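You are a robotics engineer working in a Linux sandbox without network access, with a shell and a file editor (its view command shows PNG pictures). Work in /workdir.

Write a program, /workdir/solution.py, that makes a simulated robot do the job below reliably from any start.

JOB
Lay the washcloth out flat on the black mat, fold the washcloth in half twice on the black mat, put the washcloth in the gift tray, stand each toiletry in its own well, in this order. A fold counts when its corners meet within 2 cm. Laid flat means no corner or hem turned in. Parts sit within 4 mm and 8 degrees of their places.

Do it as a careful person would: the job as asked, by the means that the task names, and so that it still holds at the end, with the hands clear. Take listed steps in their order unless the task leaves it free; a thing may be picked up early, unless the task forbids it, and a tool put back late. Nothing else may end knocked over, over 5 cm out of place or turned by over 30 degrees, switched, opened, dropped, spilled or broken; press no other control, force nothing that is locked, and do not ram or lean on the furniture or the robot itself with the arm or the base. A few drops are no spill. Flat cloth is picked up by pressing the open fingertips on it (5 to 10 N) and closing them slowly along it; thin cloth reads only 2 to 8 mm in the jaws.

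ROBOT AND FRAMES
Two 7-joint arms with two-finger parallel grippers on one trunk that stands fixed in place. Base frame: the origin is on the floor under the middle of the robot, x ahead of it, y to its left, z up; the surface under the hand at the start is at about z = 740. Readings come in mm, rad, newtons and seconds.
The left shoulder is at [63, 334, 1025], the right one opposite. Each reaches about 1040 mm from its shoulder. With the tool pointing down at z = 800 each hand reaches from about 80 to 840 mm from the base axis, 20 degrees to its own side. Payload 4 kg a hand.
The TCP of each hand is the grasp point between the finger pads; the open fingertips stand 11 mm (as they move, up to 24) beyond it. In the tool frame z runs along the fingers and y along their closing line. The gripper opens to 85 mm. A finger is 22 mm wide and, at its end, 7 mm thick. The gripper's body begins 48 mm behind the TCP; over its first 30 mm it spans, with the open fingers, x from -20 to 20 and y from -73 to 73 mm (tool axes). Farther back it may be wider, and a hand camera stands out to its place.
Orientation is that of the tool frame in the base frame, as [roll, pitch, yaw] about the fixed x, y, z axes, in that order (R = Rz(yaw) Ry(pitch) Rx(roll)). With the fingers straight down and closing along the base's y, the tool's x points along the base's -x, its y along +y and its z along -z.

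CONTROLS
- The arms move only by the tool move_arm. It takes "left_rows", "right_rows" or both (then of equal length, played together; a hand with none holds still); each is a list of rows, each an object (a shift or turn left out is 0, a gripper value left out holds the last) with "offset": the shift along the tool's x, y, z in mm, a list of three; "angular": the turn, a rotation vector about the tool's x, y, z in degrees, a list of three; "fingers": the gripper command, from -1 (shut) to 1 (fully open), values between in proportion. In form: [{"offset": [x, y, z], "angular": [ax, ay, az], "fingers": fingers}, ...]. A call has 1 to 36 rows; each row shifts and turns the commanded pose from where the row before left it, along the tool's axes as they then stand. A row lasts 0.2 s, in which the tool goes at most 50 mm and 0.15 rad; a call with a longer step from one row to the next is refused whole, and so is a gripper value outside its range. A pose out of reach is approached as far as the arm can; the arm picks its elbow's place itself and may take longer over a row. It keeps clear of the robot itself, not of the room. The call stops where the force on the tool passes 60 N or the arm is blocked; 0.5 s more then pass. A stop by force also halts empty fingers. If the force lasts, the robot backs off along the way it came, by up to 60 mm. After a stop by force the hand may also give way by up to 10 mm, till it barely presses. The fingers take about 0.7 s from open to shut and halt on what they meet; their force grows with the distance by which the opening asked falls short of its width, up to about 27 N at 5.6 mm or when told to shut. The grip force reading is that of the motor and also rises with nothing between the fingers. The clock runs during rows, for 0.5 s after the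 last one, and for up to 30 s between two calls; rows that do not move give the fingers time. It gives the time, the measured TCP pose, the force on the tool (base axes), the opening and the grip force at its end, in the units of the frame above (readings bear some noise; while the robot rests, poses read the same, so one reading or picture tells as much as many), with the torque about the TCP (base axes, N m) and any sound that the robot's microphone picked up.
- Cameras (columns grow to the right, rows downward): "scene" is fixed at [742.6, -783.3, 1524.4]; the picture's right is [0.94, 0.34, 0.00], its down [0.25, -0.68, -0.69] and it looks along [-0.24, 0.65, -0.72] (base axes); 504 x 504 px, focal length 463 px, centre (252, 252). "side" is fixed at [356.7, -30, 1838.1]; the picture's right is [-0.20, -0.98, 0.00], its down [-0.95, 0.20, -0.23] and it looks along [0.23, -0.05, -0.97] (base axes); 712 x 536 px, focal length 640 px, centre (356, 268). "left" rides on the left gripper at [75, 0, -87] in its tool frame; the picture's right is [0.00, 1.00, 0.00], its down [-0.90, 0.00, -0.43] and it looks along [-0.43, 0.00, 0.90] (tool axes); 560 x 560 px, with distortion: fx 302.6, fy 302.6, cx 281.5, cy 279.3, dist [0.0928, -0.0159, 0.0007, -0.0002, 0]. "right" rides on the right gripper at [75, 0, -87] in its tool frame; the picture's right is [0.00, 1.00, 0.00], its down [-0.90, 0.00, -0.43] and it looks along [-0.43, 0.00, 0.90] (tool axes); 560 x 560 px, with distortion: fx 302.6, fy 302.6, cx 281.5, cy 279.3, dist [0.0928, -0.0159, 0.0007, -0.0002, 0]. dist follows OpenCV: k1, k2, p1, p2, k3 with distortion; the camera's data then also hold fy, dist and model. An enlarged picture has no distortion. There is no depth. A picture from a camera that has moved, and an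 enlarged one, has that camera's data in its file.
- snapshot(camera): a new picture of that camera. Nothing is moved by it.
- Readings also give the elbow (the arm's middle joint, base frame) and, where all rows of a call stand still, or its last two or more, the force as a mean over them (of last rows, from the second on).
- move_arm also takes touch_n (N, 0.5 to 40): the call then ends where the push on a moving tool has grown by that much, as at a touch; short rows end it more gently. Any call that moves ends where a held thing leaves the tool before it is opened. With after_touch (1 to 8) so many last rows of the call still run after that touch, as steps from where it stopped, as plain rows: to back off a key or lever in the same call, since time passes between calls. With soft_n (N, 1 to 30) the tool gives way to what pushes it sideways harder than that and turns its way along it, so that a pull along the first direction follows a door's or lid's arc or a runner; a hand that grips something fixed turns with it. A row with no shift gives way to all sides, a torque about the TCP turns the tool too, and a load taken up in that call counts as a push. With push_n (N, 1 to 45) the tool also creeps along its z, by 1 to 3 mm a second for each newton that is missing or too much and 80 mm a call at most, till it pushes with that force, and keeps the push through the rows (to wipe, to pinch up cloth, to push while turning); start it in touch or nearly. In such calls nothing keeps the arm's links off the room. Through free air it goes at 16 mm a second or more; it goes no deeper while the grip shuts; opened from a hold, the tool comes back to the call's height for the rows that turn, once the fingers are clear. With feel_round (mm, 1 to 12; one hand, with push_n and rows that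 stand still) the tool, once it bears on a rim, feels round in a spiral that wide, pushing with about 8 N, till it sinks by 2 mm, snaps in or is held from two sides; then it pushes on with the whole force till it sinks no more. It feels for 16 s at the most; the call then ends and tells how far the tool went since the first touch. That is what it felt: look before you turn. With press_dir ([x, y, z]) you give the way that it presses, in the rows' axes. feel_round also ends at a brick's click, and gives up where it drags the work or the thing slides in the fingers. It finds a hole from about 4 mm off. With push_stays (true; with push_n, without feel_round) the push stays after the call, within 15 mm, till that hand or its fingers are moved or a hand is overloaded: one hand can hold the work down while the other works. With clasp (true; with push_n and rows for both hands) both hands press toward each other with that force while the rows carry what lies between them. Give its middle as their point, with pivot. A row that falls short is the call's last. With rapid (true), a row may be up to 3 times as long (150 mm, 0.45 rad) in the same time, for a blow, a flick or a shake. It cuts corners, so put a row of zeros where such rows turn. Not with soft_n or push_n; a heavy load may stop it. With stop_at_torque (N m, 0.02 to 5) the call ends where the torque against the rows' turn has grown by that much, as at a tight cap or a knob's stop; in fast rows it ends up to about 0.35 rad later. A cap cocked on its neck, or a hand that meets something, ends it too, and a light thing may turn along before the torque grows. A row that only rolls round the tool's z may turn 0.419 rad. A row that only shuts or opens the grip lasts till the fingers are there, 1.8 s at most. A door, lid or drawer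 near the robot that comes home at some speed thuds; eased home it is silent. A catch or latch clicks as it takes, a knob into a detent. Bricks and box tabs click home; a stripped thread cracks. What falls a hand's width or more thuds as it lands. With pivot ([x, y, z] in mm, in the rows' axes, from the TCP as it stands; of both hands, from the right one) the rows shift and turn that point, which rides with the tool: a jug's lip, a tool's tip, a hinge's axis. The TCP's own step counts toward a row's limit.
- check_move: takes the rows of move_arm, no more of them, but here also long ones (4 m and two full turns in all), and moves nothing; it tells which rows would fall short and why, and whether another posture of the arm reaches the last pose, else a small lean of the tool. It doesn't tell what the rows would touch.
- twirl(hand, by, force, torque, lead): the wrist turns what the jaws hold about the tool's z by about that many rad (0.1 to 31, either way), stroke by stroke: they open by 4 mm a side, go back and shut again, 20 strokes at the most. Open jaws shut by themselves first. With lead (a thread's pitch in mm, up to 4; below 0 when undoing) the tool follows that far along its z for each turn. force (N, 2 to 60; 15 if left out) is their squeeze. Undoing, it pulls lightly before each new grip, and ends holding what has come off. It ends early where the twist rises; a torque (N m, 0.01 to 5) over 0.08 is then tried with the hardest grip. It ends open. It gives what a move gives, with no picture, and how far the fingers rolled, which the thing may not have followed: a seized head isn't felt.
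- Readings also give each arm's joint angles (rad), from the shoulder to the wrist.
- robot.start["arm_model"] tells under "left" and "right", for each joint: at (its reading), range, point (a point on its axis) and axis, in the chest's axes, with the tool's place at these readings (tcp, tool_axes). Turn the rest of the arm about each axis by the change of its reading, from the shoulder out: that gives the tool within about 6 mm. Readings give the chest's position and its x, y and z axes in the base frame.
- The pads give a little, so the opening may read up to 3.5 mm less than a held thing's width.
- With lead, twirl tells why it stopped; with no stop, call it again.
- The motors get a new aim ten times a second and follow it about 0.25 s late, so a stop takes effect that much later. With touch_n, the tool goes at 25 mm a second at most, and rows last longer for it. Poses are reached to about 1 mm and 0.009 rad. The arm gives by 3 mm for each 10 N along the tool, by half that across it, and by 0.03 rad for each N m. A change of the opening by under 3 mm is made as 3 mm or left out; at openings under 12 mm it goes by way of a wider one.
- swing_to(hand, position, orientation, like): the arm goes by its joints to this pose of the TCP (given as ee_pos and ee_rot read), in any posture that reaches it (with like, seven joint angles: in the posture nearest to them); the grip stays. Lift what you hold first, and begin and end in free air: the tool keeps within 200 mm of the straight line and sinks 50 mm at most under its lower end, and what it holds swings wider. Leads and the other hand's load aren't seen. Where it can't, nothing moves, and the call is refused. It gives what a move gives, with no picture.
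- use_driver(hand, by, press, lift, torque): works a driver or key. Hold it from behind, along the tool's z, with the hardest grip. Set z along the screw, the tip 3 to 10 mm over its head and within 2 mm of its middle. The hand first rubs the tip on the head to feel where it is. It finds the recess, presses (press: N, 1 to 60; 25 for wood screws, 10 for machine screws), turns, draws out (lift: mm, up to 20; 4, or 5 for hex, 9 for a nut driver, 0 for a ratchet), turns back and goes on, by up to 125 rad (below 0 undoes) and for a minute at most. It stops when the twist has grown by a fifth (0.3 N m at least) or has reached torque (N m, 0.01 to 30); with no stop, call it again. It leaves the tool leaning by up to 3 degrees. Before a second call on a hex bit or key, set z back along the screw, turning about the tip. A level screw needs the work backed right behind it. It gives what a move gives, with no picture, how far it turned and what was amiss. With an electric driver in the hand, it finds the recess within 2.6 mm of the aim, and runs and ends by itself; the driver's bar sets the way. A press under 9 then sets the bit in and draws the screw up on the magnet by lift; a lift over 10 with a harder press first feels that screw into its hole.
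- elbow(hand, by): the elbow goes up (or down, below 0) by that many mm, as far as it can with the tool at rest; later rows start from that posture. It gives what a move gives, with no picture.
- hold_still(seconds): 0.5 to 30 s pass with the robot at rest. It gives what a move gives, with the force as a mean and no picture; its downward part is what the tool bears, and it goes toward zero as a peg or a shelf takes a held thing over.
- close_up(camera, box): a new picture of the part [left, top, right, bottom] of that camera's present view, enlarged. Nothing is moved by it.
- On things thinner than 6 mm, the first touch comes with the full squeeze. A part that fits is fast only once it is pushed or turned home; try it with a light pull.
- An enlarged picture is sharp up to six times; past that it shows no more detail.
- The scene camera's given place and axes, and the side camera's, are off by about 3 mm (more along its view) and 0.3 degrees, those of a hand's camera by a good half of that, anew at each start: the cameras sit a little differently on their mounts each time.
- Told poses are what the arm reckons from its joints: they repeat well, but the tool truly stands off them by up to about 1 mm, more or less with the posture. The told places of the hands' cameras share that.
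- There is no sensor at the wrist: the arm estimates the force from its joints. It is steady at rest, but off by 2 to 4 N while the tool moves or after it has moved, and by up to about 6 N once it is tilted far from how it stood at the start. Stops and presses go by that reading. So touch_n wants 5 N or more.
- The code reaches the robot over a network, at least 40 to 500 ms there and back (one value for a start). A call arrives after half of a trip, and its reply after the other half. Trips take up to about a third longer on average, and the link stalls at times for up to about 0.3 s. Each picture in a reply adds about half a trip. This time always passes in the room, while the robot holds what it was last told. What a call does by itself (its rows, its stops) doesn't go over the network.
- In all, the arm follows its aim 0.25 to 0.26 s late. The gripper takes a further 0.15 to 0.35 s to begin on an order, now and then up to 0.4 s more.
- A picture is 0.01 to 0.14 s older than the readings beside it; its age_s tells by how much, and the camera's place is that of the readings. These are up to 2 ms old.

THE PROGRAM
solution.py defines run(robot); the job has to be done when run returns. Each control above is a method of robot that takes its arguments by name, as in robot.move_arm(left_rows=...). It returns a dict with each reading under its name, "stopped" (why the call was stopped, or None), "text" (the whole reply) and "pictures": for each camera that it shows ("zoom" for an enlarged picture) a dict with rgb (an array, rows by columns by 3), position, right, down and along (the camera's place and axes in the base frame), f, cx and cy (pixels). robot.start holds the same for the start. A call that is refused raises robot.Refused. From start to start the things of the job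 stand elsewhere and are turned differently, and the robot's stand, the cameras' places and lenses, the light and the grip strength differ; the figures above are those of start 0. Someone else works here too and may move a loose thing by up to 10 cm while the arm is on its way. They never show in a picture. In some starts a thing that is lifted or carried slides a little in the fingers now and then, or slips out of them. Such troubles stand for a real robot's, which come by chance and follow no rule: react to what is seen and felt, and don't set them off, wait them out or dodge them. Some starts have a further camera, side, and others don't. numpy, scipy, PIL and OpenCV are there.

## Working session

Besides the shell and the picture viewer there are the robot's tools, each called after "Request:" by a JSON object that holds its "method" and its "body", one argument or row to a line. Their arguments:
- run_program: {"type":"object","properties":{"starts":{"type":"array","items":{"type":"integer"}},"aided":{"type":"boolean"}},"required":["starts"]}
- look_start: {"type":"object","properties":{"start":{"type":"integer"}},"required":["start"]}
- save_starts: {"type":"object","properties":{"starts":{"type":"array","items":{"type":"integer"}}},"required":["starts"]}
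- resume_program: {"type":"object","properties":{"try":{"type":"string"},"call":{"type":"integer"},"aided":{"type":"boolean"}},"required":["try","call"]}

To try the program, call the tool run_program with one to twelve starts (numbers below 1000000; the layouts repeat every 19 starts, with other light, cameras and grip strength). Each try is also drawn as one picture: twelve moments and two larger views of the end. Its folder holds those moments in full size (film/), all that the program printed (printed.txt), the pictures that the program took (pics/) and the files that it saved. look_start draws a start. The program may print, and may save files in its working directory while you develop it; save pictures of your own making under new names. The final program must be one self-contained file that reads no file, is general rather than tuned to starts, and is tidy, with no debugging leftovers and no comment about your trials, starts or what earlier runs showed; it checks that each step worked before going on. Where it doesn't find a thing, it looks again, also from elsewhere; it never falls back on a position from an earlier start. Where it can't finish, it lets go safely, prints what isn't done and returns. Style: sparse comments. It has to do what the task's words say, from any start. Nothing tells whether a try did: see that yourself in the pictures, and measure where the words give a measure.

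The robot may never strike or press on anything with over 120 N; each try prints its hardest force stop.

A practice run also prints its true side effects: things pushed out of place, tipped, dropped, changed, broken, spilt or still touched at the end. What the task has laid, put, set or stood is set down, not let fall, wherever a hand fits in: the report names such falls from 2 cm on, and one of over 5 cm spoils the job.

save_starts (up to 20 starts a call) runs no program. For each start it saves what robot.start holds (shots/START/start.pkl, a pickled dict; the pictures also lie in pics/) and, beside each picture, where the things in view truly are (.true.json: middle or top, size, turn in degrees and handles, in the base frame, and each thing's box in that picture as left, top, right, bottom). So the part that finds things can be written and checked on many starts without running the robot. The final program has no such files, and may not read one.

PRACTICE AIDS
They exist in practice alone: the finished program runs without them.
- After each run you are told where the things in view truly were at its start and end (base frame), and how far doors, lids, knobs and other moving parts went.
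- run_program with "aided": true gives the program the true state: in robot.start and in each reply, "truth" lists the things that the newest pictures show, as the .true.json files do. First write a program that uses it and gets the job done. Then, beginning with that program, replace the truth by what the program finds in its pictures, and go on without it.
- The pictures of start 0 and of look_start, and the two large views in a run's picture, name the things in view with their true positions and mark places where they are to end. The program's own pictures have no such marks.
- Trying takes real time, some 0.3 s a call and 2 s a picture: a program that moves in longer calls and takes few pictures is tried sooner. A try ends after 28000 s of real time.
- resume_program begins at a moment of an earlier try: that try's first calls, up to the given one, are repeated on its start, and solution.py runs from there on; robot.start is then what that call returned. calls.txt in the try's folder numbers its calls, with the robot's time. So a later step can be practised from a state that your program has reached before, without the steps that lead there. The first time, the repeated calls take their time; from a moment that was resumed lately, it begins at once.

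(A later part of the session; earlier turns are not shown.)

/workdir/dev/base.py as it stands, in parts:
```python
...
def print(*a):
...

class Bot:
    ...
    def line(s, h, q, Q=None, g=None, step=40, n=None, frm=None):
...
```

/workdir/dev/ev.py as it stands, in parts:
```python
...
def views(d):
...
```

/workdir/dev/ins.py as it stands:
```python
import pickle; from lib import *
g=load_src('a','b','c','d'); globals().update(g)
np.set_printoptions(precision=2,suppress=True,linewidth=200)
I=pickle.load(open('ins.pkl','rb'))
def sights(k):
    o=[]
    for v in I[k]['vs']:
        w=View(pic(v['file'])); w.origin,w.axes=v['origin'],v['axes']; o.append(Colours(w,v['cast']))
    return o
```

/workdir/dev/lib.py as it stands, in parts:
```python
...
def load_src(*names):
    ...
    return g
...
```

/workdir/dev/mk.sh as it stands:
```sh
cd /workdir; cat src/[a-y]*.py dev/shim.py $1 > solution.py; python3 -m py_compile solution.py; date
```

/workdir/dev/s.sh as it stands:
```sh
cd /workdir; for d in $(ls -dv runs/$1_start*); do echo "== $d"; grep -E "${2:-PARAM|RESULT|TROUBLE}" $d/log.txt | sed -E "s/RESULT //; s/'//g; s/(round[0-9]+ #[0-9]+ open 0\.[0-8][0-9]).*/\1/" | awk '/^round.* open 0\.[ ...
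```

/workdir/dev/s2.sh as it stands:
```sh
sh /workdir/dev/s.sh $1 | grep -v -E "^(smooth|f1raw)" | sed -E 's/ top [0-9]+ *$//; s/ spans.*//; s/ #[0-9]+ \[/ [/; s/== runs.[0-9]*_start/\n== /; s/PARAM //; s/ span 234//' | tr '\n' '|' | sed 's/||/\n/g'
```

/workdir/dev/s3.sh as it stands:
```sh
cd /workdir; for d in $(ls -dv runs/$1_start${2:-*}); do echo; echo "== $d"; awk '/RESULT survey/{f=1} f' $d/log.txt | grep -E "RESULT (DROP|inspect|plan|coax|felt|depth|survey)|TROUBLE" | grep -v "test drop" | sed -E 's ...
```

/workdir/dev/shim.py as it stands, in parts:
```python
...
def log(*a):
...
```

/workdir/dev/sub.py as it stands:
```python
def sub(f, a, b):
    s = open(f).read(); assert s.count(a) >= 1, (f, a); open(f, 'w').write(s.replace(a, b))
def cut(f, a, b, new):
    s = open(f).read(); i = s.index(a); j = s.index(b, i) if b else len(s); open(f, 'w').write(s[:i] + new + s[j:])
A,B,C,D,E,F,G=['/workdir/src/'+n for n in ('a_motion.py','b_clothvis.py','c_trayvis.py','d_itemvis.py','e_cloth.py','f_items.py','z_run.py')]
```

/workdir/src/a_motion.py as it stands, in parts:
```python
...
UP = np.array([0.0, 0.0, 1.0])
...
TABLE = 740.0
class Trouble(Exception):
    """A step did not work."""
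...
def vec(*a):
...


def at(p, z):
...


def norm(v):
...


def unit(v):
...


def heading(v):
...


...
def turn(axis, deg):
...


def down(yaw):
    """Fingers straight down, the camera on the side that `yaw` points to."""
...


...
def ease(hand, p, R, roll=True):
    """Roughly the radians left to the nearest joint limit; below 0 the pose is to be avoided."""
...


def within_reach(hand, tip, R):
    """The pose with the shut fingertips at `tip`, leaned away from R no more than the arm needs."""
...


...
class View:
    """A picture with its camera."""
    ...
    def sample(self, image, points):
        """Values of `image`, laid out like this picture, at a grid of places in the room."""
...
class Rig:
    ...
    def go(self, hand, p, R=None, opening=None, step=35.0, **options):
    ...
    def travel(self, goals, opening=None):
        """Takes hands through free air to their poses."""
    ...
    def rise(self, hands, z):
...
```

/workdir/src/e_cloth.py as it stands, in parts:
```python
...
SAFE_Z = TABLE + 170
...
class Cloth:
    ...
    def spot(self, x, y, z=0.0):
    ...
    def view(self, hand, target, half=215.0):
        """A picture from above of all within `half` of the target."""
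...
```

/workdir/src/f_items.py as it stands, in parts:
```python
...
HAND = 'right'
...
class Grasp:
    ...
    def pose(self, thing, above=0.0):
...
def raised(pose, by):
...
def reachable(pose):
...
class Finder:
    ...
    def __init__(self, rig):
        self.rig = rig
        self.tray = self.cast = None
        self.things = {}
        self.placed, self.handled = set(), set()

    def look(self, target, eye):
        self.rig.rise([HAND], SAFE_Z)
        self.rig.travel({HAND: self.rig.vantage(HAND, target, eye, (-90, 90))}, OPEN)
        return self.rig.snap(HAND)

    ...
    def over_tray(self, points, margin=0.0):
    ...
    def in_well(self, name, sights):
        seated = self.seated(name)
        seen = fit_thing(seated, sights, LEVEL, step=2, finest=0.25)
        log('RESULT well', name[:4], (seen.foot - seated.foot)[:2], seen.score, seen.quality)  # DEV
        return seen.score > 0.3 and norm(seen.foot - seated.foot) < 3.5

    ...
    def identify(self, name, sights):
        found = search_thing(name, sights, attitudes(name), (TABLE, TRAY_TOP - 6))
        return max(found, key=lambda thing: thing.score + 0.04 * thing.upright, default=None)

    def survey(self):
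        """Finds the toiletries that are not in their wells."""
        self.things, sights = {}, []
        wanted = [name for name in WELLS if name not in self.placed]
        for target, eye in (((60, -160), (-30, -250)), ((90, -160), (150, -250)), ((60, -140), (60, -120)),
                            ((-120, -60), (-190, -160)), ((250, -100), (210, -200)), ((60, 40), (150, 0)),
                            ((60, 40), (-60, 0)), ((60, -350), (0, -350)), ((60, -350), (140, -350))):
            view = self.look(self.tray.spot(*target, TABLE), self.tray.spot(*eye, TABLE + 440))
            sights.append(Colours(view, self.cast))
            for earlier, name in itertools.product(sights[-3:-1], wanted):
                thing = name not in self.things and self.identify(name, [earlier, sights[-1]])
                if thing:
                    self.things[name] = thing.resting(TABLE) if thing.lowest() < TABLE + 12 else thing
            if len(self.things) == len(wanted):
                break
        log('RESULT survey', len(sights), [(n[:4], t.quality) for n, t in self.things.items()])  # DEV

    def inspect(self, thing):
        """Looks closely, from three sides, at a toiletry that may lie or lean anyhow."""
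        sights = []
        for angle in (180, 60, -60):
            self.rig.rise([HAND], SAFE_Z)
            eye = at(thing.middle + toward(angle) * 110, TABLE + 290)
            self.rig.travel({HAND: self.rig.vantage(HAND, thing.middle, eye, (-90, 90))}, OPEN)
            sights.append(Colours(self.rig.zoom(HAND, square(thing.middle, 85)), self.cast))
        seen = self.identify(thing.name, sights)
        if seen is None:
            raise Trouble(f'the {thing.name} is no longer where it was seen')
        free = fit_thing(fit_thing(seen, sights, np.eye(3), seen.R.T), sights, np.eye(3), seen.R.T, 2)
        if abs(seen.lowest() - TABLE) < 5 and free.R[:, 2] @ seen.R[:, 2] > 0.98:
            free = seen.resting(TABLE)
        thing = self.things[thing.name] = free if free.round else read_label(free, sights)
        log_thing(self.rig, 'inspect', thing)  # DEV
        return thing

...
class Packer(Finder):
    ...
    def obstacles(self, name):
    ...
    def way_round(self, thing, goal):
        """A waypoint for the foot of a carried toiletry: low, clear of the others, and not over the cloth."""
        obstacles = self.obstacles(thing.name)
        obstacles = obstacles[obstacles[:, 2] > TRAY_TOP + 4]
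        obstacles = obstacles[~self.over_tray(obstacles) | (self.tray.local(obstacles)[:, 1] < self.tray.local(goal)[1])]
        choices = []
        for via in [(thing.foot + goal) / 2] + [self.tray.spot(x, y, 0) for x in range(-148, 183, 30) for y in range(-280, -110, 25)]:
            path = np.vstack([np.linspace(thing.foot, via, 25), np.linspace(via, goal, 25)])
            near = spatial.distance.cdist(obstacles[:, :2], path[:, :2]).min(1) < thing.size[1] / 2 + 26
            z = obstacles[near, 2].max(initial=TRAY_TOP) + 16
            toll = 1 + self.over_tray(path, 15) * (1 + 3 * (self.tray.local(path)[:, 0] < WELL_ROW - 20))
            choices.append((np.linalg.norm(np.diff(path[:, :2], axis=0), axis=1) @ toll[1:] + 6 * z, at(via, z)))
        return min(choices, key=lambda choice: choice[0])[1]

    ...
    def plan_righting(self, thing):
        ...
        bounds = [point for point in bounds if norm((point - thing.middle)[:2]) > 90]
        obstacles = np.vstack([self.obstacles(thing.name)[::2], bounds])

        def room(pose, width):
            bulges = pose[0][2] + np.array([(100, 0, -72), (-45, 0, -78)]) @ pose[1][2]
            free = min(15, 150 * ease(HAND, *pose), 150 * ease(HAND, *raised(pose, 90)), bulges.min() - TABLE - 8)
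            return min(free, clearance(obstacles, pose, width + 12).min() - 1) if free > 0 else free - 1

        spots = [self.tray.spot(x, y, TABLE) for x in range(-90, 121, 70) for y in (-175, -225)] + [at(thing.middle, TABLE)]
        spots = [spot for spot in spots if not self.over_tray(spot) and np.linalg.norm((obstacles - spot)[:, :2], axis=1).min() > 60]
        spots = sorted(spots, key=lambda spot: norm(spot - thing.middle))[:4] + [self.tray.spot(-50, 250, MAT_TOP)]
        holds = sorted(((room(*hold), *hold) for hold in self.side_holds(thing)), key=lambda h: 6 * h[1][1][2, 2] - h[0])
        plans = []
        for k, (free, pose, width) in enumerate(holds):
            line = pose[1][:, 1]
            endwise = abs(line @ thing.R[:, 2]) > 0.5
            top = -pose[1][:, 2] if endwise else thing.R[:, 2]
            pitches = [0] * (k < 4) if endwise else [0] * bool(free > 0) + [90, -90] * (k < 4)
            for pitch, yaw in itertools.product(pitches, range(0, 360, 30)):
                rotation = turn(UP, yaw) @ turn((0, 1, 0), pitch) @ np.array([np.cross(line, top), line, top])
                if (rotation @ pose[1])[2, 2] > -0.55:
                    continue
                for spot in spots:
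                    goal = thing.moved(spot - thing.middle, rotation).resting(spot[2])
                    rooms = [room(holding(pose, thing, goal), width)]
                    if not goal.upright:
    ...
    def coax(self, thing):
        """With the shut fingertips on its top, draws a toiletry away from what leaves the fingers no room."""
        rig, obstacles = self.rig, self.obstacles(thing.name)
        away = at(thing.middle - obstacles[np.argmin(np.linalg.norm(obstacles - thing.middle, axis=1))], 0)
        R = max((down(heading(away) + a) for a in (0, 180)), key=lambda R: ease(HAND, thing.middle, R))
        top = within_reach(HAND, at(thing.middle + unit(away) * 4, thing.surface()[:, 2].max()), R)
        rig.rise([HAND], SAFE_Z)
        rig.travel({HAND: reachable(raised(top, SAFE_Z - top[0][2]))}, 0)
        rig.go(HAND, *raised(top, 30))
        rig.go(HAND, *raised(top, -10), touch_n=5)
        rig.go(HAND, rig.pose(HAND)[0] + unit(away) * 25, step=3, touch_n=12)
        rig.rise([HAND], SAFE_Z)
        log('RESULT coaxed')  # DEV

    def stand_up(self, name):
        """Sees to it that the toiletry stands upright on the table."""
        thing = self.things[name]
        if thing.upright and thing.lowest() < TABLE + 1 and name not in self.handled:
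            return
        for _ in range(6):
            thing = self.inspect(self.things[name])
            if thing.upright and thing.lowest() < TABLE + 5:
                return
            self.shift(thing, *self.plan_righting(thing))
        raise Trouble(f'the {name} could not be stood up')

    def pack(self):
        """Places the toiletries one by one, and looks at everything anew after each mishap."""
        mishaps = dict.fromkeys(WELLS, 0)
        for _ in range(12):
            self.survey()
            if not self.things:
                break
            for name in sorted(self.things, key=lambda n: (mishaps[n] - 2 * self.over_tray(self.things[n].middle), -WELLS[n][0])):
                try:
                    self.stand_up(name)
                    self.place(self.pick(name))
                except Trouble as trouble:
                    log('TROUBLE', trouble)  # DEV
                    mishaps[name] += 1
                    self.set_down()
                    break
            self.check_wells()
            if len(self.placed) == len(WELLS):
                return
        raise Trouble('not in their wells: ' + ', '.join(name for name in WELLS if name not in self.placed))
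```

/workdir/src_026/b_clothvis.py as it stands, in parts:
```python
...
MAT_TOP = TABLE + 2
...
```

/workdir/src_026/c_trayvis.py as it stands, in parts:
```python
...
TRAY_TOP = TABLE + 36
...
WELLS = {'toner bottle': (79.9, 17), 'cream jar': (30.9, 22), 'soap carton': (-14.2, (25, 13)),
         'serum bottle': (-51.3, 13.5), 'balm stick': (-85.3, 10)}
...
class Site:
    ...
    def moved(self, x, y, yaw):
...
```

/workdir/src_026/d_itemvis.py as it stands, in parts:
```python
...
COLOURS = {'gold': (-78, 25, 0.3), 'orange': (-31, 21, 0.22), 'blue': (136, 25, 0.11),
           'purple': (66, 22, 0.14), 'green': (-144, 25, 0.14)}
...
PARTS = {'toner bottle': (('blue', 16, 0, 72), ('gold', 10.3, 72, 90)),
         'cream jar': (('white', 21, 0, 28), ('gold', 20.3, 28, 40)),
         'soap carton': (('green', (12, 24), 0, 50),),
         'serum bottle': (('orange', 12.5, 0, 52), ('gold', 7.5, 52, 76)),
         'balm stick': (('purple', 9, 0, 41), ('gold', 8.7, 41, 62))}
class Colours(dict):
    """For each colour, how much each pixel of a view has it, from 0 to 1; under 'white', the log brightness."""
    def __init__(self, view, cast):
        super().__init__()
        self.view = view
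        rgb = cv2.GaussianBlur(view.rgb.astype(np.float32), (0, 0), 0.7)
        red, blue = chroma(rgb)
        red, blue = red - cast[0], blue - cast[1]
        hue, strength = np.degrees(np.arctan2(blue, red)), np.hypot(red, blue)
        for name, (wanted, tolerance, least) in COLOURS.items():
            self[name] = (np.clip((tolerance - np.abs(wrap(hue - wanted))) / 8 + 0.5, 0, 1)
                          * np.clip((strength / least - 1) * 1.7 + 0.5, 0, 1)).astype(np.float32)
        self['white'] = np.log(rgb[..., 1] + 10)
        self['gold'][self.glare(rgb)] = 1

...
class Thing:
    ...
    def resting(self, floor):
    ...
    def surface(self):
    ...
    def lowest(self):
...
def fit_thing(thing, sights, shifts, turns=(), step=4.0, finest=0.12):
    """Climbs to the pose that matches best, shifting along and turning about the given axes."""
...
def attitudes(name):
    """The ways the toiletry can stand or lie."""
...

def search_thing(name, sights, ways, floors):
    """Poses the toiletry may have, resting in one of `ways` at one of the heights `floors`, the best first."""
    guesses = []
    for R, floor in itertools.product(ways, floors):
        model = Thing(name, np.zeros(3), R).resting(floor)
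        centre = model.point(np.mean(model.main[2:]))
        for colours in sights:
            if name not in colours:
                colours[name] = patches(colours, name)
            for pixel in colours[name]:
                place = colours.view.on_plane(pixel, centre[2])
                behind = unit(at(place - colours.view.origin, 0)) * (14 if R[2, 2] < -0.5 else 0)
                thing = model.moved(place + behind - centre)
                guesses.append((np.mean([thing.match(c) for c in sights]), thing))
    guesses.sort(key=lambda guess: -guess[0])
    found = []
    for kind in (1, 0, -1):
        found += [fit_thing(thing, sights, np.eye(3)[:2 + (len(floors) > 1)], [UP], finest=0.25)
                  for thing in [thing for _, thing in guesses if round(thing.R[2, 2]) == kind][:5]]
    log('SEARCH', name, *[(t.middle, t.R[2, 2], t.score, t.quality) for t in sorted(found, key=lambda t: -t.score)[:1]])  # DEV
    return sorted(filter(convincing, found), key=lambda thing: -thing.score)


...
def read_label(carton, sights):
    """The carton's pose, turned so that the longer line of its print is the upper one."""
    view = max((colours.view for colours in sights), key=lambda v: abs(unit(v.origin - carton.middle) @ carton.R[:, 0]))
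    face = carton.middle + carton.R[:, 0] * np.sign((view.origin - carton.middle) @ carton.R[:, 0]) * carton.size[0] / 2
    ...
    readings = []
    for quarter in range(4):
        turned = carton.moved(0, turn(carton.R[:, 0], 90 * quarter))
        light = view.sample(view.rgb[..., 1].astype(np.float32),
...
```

View /workdir/dev/v.png

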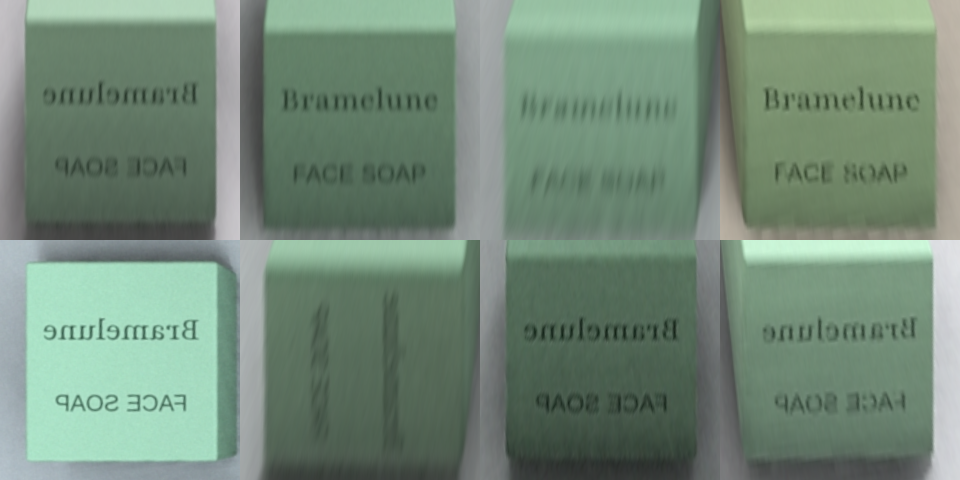

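```bash
cd /workdir; for s in 0 12; do grep -B5 "soap carton slipped" runs/027_start$s/log.txt | sed -E 's/ t=[0-9.]+ r=[0-9]+//' | cut -c1-170; done; for s in 10 14; do grep -B9 "did not go" runs/027_start$s/log.txt | grep "gift" | head -1 | sed -E 's/\| C [^|]*//' | cut -c1-330; done; grep -h "RESULT well" runs/027*/log.txt | awk '$(NF-1)>0.17 && $(NF-1)<0.42' | sort | sed 's/RESULT well//' | tr '\n' ';' | cut -c1-900; echo; grep -h "RESULT well" runs/027*/log.txt | tr -d '[],' | awk '$6>0.3 && $4*$4+$5*$5>6' | head; sh dev/s.sh 027 "RESULT (f2|stroke)" | sed -E 's/ top [0-9]+ *$//; s/== runs.[0-9]*_start/\n== /; s/f2 //; s/ #[0-9]+//' | tr '\n' '|' | sed 's/||/\n/g'
```

```text
#248 move_ | R [728.1,-291.4,912.9] F[-1.7,0.7,-1.2] w48.1 g26 | soap [728,-292,901,90] in[-0.1,0.6,11.9]
#249 move_ | R [478.3,10.3,912.7] F[-0.3,1.7,-0.7] w48.1 g26 | soap [478,10,901,90] in[-0.1,0.4,11.7]
#250 move_ | R [476.7,11.2,841.7] F[0.4,1.7,-0.2] w27.4 g2 | soap [477,11,754,90]
   >> heard: thud
   >> stopped in row 5 (right hand): the held thing left the tool
TROUBLE the soap carton slipped out of the fingers
#544 move_ | R [491.0,-241.8,788.9] F[0.1,-1.5,-0.1] w50.0 g32 | soap [488,-237,774,90] in[-0.2,1.0,15.9]
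#545 move_ | R [489.6,-242.7,913.1] F[-1.4,-0.6,-0.6] w50.0 g32 | soap [487,-237,899,90] in[-1.1,0.3,15.4]
#546 move_ | R [433.1,120.4,914.3] F[-0.3,-0.8,-0.4] w0.8 g2 | soap [447,107,754,90]
   >> heard: thud
   >> stopped in row 21 (right hand): the held thing left the tool
TROUBLE the soap carton slipped out of the fingers
--
#641 move_ | R [442.7,106.9,766.2] F[1.0,1.6,2.0] w59.9 g0
#642 move_ | R [442.8,107.3,766.7] F[0.6,1.7,4.4] w48.1 g32 | soap [448,104,754,90] in[2.2,-0.2,13.9]
#643 move_ | R [442.6,107.0,787.4] F[0.3,1.6,1.3] w48.1 g32 | soap [447,104,775,90] in[2.7,-0.3,13.2]
#644 move_ | R [442.7,107.7,841.7] F[0.8,2.0,2.4] w26.7 g2 | soap [448,104,754,90]
   >> stopped in row 3 (right hand): the held thing left the tool
TROUBLE the soap carton slipped out of the fingers
#501 move_ t=866.0 r=1871 | R [519.8,-226.9,838.9] F[0.9,-1.7,2.0] w18.0 g27 | tone [643,-205,803,0] | crea [626,-250,778,0] | soap [610,-293,783,0] | balm [519,-228,826,0] in[1.1,0.7,12.9] | gift [529,-248,758,0]
 crea [-0.1, -0.3] 0.37 0.52; crea [-0.2, -0.3] 0.37 0.52; crea [-0.2, -0.3] 0.39 0.55; crea [-0.2, -0.4] 0.32 0.44; crea [-0.2, -0.4] 0.38 0.53; crea [-0.3, -0.5] 0.32 0.44; crea [-0.6, -0.7] 0.30 0.42; crea [-1.0, -0.8] 0.39 0.81; tone [0.0, 0.0] 0.38 0.50;

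|== 0|left seen 17 jut -2 lag -5 [[-1,6,5],[0,14,12],[4,-1,18]] max 15|right seen 16 jut -11 lag 9 [[-7,3,5],[-10,6,11],[-11,-11,17]] max 17
== 5|left seen 16 jut -1 lag -1 [[-5,4,5],[1,12,13],[3,-2,18]] max 14|right seen 15 jut -11 lag 5 [[-9,3,5],[-9,2,12],[-10,-12,17]] max 15
== 6|left seen 21 jut 9 lag -3 [[-2,5,5],[0,15,13],[6,6,19]] max 15|stroke [1.1, -11.8]|left seen 14 jut -5 lag 2 [[-1,5,6],[-3,9,12],[2,-3,18]] max 12|stroke [3.5, 3.8]|left seen 13 jut -1 lag 2 [[-1,5,6],[0,11,12],[4,-1,18]] max 12|right seen 12 jut -7 lag 4 [[-7,-6,4],[-9,6,10],[-9,-6,16]] max 12
== 7|left seen 19 jut 7 lag 6 [[-5,5,6],[1,15,13],[1,6,18]] max 15|stroke [6.1, -9.1]|left seen 14 jut -5 lag 0 [[-5,3,7],[3,9,13],[2,-3,18]] max 11|right seen 13 jut -13 lag 3 [[-4,-1,7],[1,3,13],[-4,-11,18]] max 14
== 9|left seen 16 jut 4 lag -3 [[-3,5,5],[-2,17,9],[2,5,18]] max 16|stroke [0.8, -6.3]|left seen 13 jut -4 lag 4 [[-2,3,5],[-4,14,9],[0,1,18]] max 14|stroke [4.3, 3.1]|left seen 13 jut 0 lag 3 [[-1,5,5],[-3,16,9],[3,4,18]] max 15|stroke [4.9, -1.1]|left seen 14 jut -3 lag -1 [[0,4,5],[-1,15,9],[3,2,18]] max 15|right seen 14 jut -4 lag 7 [[-4,-3,5],[-10,7,8],[-11,-7,15]] max 14
== 10|left seen 12 jut -2 lag 3 [[3,4,7],[3,7,14],[2,-5,19]] max 12|right seen 12 jut -5 lag 6 [[1,1,6],[1,5,12],[-3,-8,17]] max 13
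== 12|left seen 20 jut -12 lag 0 [[4,2,9],[10,8,11],[0,-8,19]] max 18|stroke [5.1, 10.4]|left seen 21 jut -5 lag 4 [[7,7,9],[13,15,11],[0,-4,21]] max 22|stroke [4.9, 3.2]|left seen 23 jut -7 lag 5 [[8,7,8],[13,15,11],[-2,-6,21]] max 25|stroke [4.9, 5.5]|left seen 23 jut -6 lag 4 [[8,7,9],[16,18,11],[1,-3,22]] max 25|left seen 16 jut -3 lag 1 [[-4,4,5],[-1,11,11],[4,-4,18]] max 16|right seen 14 jut -6 lag 2 [[-7,3,5],[-6,7,11],[-3,-8,18]] max 14
== 14|left seen 18 jut 4 lag 0 [[1,2,6],[7,18,13],[5,5,17]] max 19|stroke [1.0, -6.7]|left seen 14 jut -1 lag 0 [[2,-2,6],[7,13,13],[4,-1,17]] max 16|right seen 17 jut 4 lag 4 [[-3,0,5],[-1,17,11],[-4,5,16]] max 17|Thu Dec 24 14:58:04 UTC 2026|
```

```bash
cd /workdir; grep -B5 "RESULT coaxed" runs/027_start7/log.txt | grep -E "^#" | head -10 | sed -E 's/ t=[0-9.]+ r=[0-9]+//' | cut -c1-130; cd dev; python3 - <<'E'
from sub import *
sub(D,"""        for name, (wanted, tolerance, least) in COLOURS.items():
""","""        hue += 12 * np.clip((rgb[..., 0] - 180) / 75, 0, 1) * (blue < -0.3)  # bright orange pales toward yellow
        for name, (wanted, tolerance, least) in COLOURS.items():
""")
cut(D,"def search_thing","    guesses = []",'''LEANS = [turn(UP, yaw) @ turn((0, 1, 0), tilt) for yaw in range(0, 360, 30) for tilt in (30, 60, 120)]


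def search_thing(name, sights, ways, floors, turns=(UP,)):
    """Poses the toiletry may have, resting in one of `ways` at one of the heights `floors`, the best first."""
''')
sub(D,"(len(floors) > 1)], [UP], finest","(len(floors) > 1)], turns, finest")
cut(D,"    for quarter in range(4):\n        turned = carton",None,'''    for quarter in (0, 90):
        turned = carton.moved(0, turn(carton.R[:, 0], quarter))
        light = view.sample(view.rgb[..., 1].astype(np.float32),
                            face + steps[:, None, None] * turned.R[:, 2] + steps[:, None] * turned.R[:, 1])
        light = ndimage.gaussian_filter(light, (1.5, 3)) + 1
        ink = np.maximum(0.98 - light / ndimage.grey_closing(light, (33, 1)), 0)
        bands = ndimage.uniform_filter1d(ink, 20, 0)
        upper, lower = max(zip(bands[72:], bands), key=lambda lines: min(line.sum() for line in lines))
        lengths = [(line > 0.4 * line[40:-40].mean()).sum() for line in (upper, lower)]
        readings.append((min(upper.sum(), lower.sum()), quarter + 180 * (lengths[0] < lengths[1])))
        log('LABEL', readings[-1], lengths)  # DEV
    return carton.moved(0, turn(carton.R[:, 0], max(readings)[1]))
''')
sub(F,"""        found = search_thing(name, sights, attitudes(name), (TABLE, TRAY_TOP - 6))
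""","""        floors = TABLE, TRAY_TOP - 6
        found = search_thing(name, sights, attitudes(name), floors) or search_thing(name, sights, LEANS, floors, np.eye(3))
""")
sub(F,"""        for angle in (180, 60, -60):
""","""        for angle in heading(thing.R[:, 0]) + vec(180, 90, 0):
""")
cut(F,"        obstacles = obstacles[~self.over_tray(obstacles) |","            z = obstacles[near","""        room = thing.size[1] / 2 + 26
        room = np.where(self.over_tray(obstacles), np.minimum(room, np.linalg.norm((obstacles - goal)[:, :2], axis=1) - 1), room)
        vias = [self.tray.spot(x, y, 0) for x in range(-148, 183, 30) for y in range(-280, -110, 25)]
        choices = []
        for via in [(thing.foot + goal) / 2] + vias:
            path = np.vstack([np.linspace(thing.foot, via, 25), np.linspace(via, goal, 25)])
            near = spatial.distance.cdist(obstacles[:, :2], path[:, :2]).min(1) < room
""")
cut(F,"        spots = [self.tray.spot(x, y, TABLE) for x in range(-90","        holds = sorted","""        spots = [self.tray.spot(x, y, TABLE) for x in range(-90, 121, 70) for y in (-175, -225)]
        spots += [self.tray.spot(-50, y, MAT_TOP) for y in (250, 370)] + [at(thing.middle, TABLE)]
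        spots = [spot for spot in spots if not self.over_tray(spot) and np.linalg.norm((obstacles - spot)[:, :2], axis=1).min() > 60]
""")
sub(F,"[90, -90] * (k < 4)","[90, -90] * bool(k < 4 or free > 0 > top[2] + 0.7)")
E
cat > t_ins2.py <<'E'
from ins import *
import time
LL=[]; g['log']=lambda *a: LL.append(a[1:]) if a[0]=='LABEL' else None
for k,o in enumerate(I):
    if o['name'][:2]!='so' and 'TROUBLE' not in o['res']: continue
    S=sights(k); n=o['name']; t0=time.time(); fl=(740,770); LL.clear()
    f=search_thing(n,S,attitudes(n),fl) or search_thing(n,S,LEANS,fl,np.eye(3))
    if not f: print(k,n[:4],'none',end='; '); continue
    seen=max(f,key=lambda t:t.score+.04*t.upright)
    free = fit_thing(fit_thing(seen, S, np.eye(3), seen.R.T), S, np.eye(3), seen.R.T, 2)
    if abs(seen.lowest() - TABLE) < 5 and free.R[:, 2] @ seen.R[:, 2] > 0.98: free = seen.resting(TABLE)
    if n[:2]=='so': free=read_label(free,S)
    LL.sort(key=lambda l:-l[0][0])
    print(k,n[:4],'t%d/%s'%(np.degrees(np.arccos(np.clip(free.R[2,2],-1,1)))+.5,o['T'] and o['T']['tilt']),'e%d'%(norm(free.middle-o['T']['centre']) if o['T'] else -1),'q%.2f %.0fs'%(seen.quality,time.time()-t0) if not LL else '%.1f/%.1f %d,%d'%(LL[0][0][0],LL[1][0][0],*LL[0][1]),end='; ')
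E
python3 t_ins2.py
```

```text
#290 move_ | R [449.3,-219.3,825.6] F[-0.1,0.8,-1.1] w0.0 g16
#291 move_ | R [450.2,-217.6,795.1] F[0.4,-0.2,-0.8] w0.0 g16 | tone [451,-214,756,90] in[-3.5,-0.9,39.1] | balm [519,-209,770,34]
#292 move_ | R [450.9,-243.3,795.0] F[-0.1,0.3,-1.3] w0.0 g16 | tone [450,-219,756,90] in[-24.2,0.4,39.1]
#293 move_ | R [450.2,-243.0,910.0] F[0.6,-0.3,-2.4] w0.0 g16
#307 move_ | R [448.6,-223.6,826.3] F[1.1,-0.9,-0.8] w0.0 g17
#308 move_ | R [449.0,-223.2,795.1] F[0.7,0.4,0.1] w0.0 g17
#309 move_ | R [451.2,-248.1,795.1] F[-0.5,1.3,-0.6] w0.0 g16
#310 move_ | R [450.0,-248.1,910.2] F[0.4,-0.5,-1.5] w0.0 g16
#324 move_ | R [448.5,-223.4,825.7] F[1.2,-1.8,-0.2] w0.0 g17
#325 move_ | R [450.3,-223.4,795.1] F[0.0,0.1,-0.2] w0.0 g17
0 soap t90/90 e0 13.2/3.1 155,125; 5 soap t90/90 e2 11.6/3.0 125,156; 6 soap t0/0 e2 9.2/3.0 149,120; 7 soap t90/90 e1 14.2/3.6 157,126; 8 soap t0/0 e0 9.7/3.3 155,121; 9 soap t0/0 e2 10.6/3.3 151,124; 11 seru t88/90 e1 q0.73 1s; 23 soap t90/90 e1 16.1/4.2 126,155; 26 soap t90/90 e2 14.9/3.9 126,156; 27 soap t90/90 e2 14.5/4.1 157,125; 28 soap t90/90 e2 16.5/4.2 157,125; 29 soap t0/0 e2 12.7/4.5 155,118; 31 soap t90/90 e4 11.5/3.2 119,146; 32 soap t90/90 e0 12.1/2.9 155,125; 33 soap t0/0 e0 9.4/2.9 157,123; 34 soap t0/0 e0 4.3/2.0 152,110; 35 soap t90/90 e1 10.7/0.4 128,153; 36 soap t180/None e-1 9.0/2.3 123,150; 40 soap t180/None e-1 9.0/2.3 122,152; 42 soap t180/None e-1 10.0/2.6 124,152; 43 soap t180/None e-1 9.1/2.2 122,149; 46 soap t90/90 e0 8.8/3.9 124,154; 47 soap t0/0 e1 11.7/3.9 155,123; 49 seru t90/90 e3 q0.69 1s; 52 seru t90/90 e3 q0.71 1s; 53 soap t90/90 e0 12.7/3.0 124,154; 54 soap t0/0 e0 9.9/2.9 155,122; 57 soap t0/0 e0 8.6/2.9 155,122; 59 seru t90/90 e1 q0.66 1s; 60 soap t0/0 e0 9.9/2.9 156,125; 61 soap t0/0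 e0 7.9/2.9 153,119; 62 seru t90/90 e1 q0.71 1s; 64 seru t90/90 e2 q0.70 1s; 71 soap t90/90 e0 13.8/3.6 124,155; 72 soap t90/90 e0 13.6/3.4 124,155; 73 soap t0/0 e0 9.0/2.9 153,119; 74 seru none; 76 balm t35/35 e0 q0.91 4s; 78 seru t90/90 e2 q0.71 1s; 79 balm t35/35 e0 q0.91 4s; 83 crea t62/61 e1 q0.77 5s; 84 crea t61/61 e1 q0.73 4s; 86 seru t90/90 e2 q0.68 1s; 87 crea none; 88 seru t90/90 e2 q0.65 1s; 89 crea none; 90 seru t90/90 e2 q0.54 1s; 91 crea none; 
```

```bash
cd /workdir/dev; python3 - <<'E'
from sub import *
cut(F,"        R = max((down(heading(away) + a)","        rig.rise([HAND], SAFE_Z)\n        log('RESULT coaxed')","""        R = max((down(heading(away) + a) for a in (0, 180)), key=lambda R: ease(HAND, thing.middle, R))
        start = max(-6, 13 - norm(away))
        top = within_reach(HAND, at(thing.middle + unit(away) * start, thing.surface()[:, 2].max()), R)
        rig.rise([HAND], SAFE_Z)
        rig.travel({HAND: reachable(raised(top, SAFE_Z - top[0][2]))}, 0)
        rig.go(HAND, *raised(top, 30))
        rig.go(HAND, *raised(top, -10), touch_n=5)
        rig.go(HAND, rig.pose(HAND)[0] + unit(away) * max(10, 20 - 2 * start), step=3, push_n=4)
""")
sub(F,"""        self.things = {}
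        self.placed""","""        self.things, self.doubts = {}, {}
        self.placed""")
sub(F,"""        self.things, sights = {}, []
""","""        doubts, self.doubts, self.things, sights = self.doubts, {}, {}, []
""")
sub(F,"""                if thing:
                    self.things[name] = thing.resting""","""                if thing and self.over_tray(thing.middle, 350) and norm(thing.middle - doubts.get(name, 0)) > 20:
                    self.things[name] = thing.resting""")
sub(F,"""        if seen is None:
            raise Trouble(f'the {thing.name} is no longer""","""        if seen is None:
            self.doubts[thing.name] = thing.middle
            raise Trouble(f'the {thing.name} is no longer""")
sub(F,"""            self.survey()
            if not self.things:
                break
""","""            last_hope = not self.doubts
            self.survey()
""")
sub(F,"""            if len(self.placed) == len(WELLS):
                return
""","""            if len(self.placed) == len(WELLS):
                return
            if last_hope and not seen_any:
                break
""")
E
grep -n "def pack" -A26 ../src/f_items.py; cat t_surv2.py | head -30
```

```text
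419:    def pack(self):
420-        """Places the toiletries one by one, and looks at everything anew after each mishap."""
421-        mishaps = dict.fromkeys(WELLS, 0)
422-        for _ in range(12):
423-            last_hope = not self.doubts
424-            self.survey()
425-            for name in sorted(self.things, key=lambda n: (mishaps[n] - 2 * self.over_tray(self.things[n].middle), -WELLS[n][0])):
426-                try:
427-                    self.stand_up(name)
428-                    self.place(self.pick(name))
429-                except Trouble as trouble:
430-                    log('TROUBLE', trouble)  # DEV
431-                    mishaps[name] += 1
432-                    self.set_down()
433-                    break
434-            self.check_wells()
435-            if len(self.placed) == len(WELLS):
436-                return
437-            if last_hope and not seen_any:
438-                break
439-        raise Trouble('not in their wells: ' + ', '.join(name for name in WELLS if name not in self.placed))
from t_item import *
from ev import views
def V(m):
    v=View(pic(m['file'])); v.origin=m['origin']; v.axes=m['axes']; return v
if __name__=='__main__':
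  for s in range(20,30):
    d=f'/workdir/runs/016_start{s}'; M=[m for m in views(d) if m['cast'] is not None]
    S=[m for m in M if m['origin'][2]>1150]; S=S[-3:-1] if s==21 else S[-8:-6] if s==22 else S[:2]
    C=[Colours(V(m),m['cast']) for m in S]; T={t['name']:t for m in S for t in m['truth']}; o=''; t0=time.time()
    for n in PARTS:
        if n not in T or T[n]['foot_top_z'][0]>750: continue
        g['convincing']=lambda t:True
        f=search_thing(n,C,attitudes(n,True),[740,770]); ok=[x for x in f if norm(x.middle-T[n]['centre'])<12]; bad=[x for x in f if norm(x.middle-T[n]['centre'])>45]
        o+=' | %s %s/%s'%(n[:3],'%d %.2f q%.2f'%(f.index(ok[0]),ok[0].score,ok[0].quality)+'z%d'%ok[0].R[2,2] if ok else '----','%.2f'%max(b.quality for b in bad) if bad else '----')
    print(s,o,round(time.time()-t0))
    o=''
    for m in M:
        for t in m['truth']:
            if 'zoom' in m['file'] and t['name'] in PARTS and t['foot_top_z'][0]<742 and t['tilt']==0 and norm((m['pose'][0]-t['centre'])[:2])<25:
                th=fit_thing(Thing(t['name'],at(t['centre'],740),turn(UP,t['yaw'])),[Colours(V(m),m['cast'])],np.eye(3)[:2],[UP],2); o+=' %s%d'%(t['name'][:2],th.quality*100)+(str((th.foot-t['centre'])[:2].round(1).tolist()) if 'jar' in t['name'] else '')
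    print('   ',o)
```

```bash
cd /workdir/dev; python3 - <<'E'
from sub import *
sub(F,"            last_hope = not self.doubts\n","")
sub(F,"            if last_hope and not seen_any:\n                break\n","")
sub(F,"if thing.upright and thing.lowest() < TABLE + 1 and name not in self.handled:","if np.allclose(thing.R[:, 2], UP) and thing.lowest() < TABLE + 1 and name not in self.handled:")
E
cat > t_surv3.py <<'E'
import re,glob,sys,time
from ev import *; from lib import *
g=load_src('a','b','c','d'); globals().update(g); g['convincing']=lambda t:True
for d in sorted(glob.glob('/workdir/runs/026_start*')):
    L=open(d+'/log.txt').read(); n=int(re.findall(r'\n#(\d+)',L[:L.index('RESULT survey')])[-1])
    S=[m for m in views(d) if m['n']<=n][-2:]; C=[]
    for m in S:
        v=View(pic(m['file'])); v.origin=m['origin']; v.axes=m['axes']; C.append(Colours(v,m['cast']))
    T={t['name']:t for m in S for t in m['truth']}; o=''
    for n in PARTS:
        f=search_thing(n,C,attitudes(n),(740,770)); l=search_thing(n,C,LEANS,(740,770),np.eye(3))
        bad=lambda f:max([x.quality for x in f if norm(x.middle-T[n]['centre'])>45],default=0)*100
        o+=' | %s %d/%d/%d'%(n[:2],max([x.quality for x in f if norm(x.middle-T[n]['centre'])<12],default=0)*100,bad(f),bad(l))
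    print(d[-2:],o)
E
python3 t_surv3.py; sh mk.sh dev/e27.py
```

```text
11  | to 82/22/-11 | cr 94/41/0 | so 94/0/0 | se 69/0/0 | ba 61/0/0
18  | to 77/0/0 | cr 91/21/0 | so 92/43/46 | se 72/5/0 | ba 70/0/0
20  | to 71/0/0 | cr 83/36/0 | so 92/0/57 | se 77/6/5 | ba 55/0/0
21  | to 82/0/0 | cr 82/20/0 | so 93/52/54 | se 72/11/14 | ba 48/3/0
22  | to 78/24/0 | cr 88/38/0 | so 94/48/50 | se 70/0/0 | ba 38/14/0
23  | to 76/24/0 | cr 82/36/0 | so 91/0/0 | se 71/12/8 | ba 53/0/0
24  | to 76/29/28 | cr 85/43/0 | so 90/34/53 | se 59/27/27 | ba 44/11/7
25  | to 67/0/0 | cr 93/26/0 | so 92/38/43 | se 75/3/0 | ba 78/0/0
26  | to 70/29/9 | cr 83/17/0 | so 94/55/59 | se 65/0/8 | ba 54/0/0
27  | to 72/4/6 | cr 85/38/0 | so 88/36/39 | se 71/3/7 | ba 53/0/0
28  | to 78/0/-4 | cr 92/33/0 | so 89/0/0 | se 62/12/2 | ba 60/0/-2
29  | to 77/23/-6 | cr 87/45/0 | so 88/36/46 | se 71/18/11 | ba 37/14/0
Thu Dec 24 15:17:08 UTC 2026
```

```bash
cd /workdir; for n in tone crea soap seru balm; do echo -n "$n: "; grep -h "THING spot $n" runs/02[67]*/log.txt | sed -E 's/.* q [0-9.-]+ ([0-9.-]+).*/\1/' | sort -n | head -9 | tr '\n' ' '; echo; done; cd dev; python3 -c "
from sub import *
sub(D,'0.58 if thing.main','0.64 if thing.main')"; sh mk.sh dev/e27.py
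```

```text
tone: 0.67 0.68 0.70 0.76 0.76 0.78 0.78 0.79 0.80 
crea: -0.08 0.00 0.63 0.82 0.85 0.87 0.87 0.88 0.89 
soap: 0.65 0.73 0.78 0.82 0.83 0.85 0.85 0.85 0.85 
seru: 0.28 0.30 0.35 0.36 0.41 0.42 0.62 0.62 0.62 
balm: 0.69 0.72 0.74 0.74 0.74 0.75 0.75 0.75 0.76 
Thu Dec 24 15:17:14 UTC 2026
```

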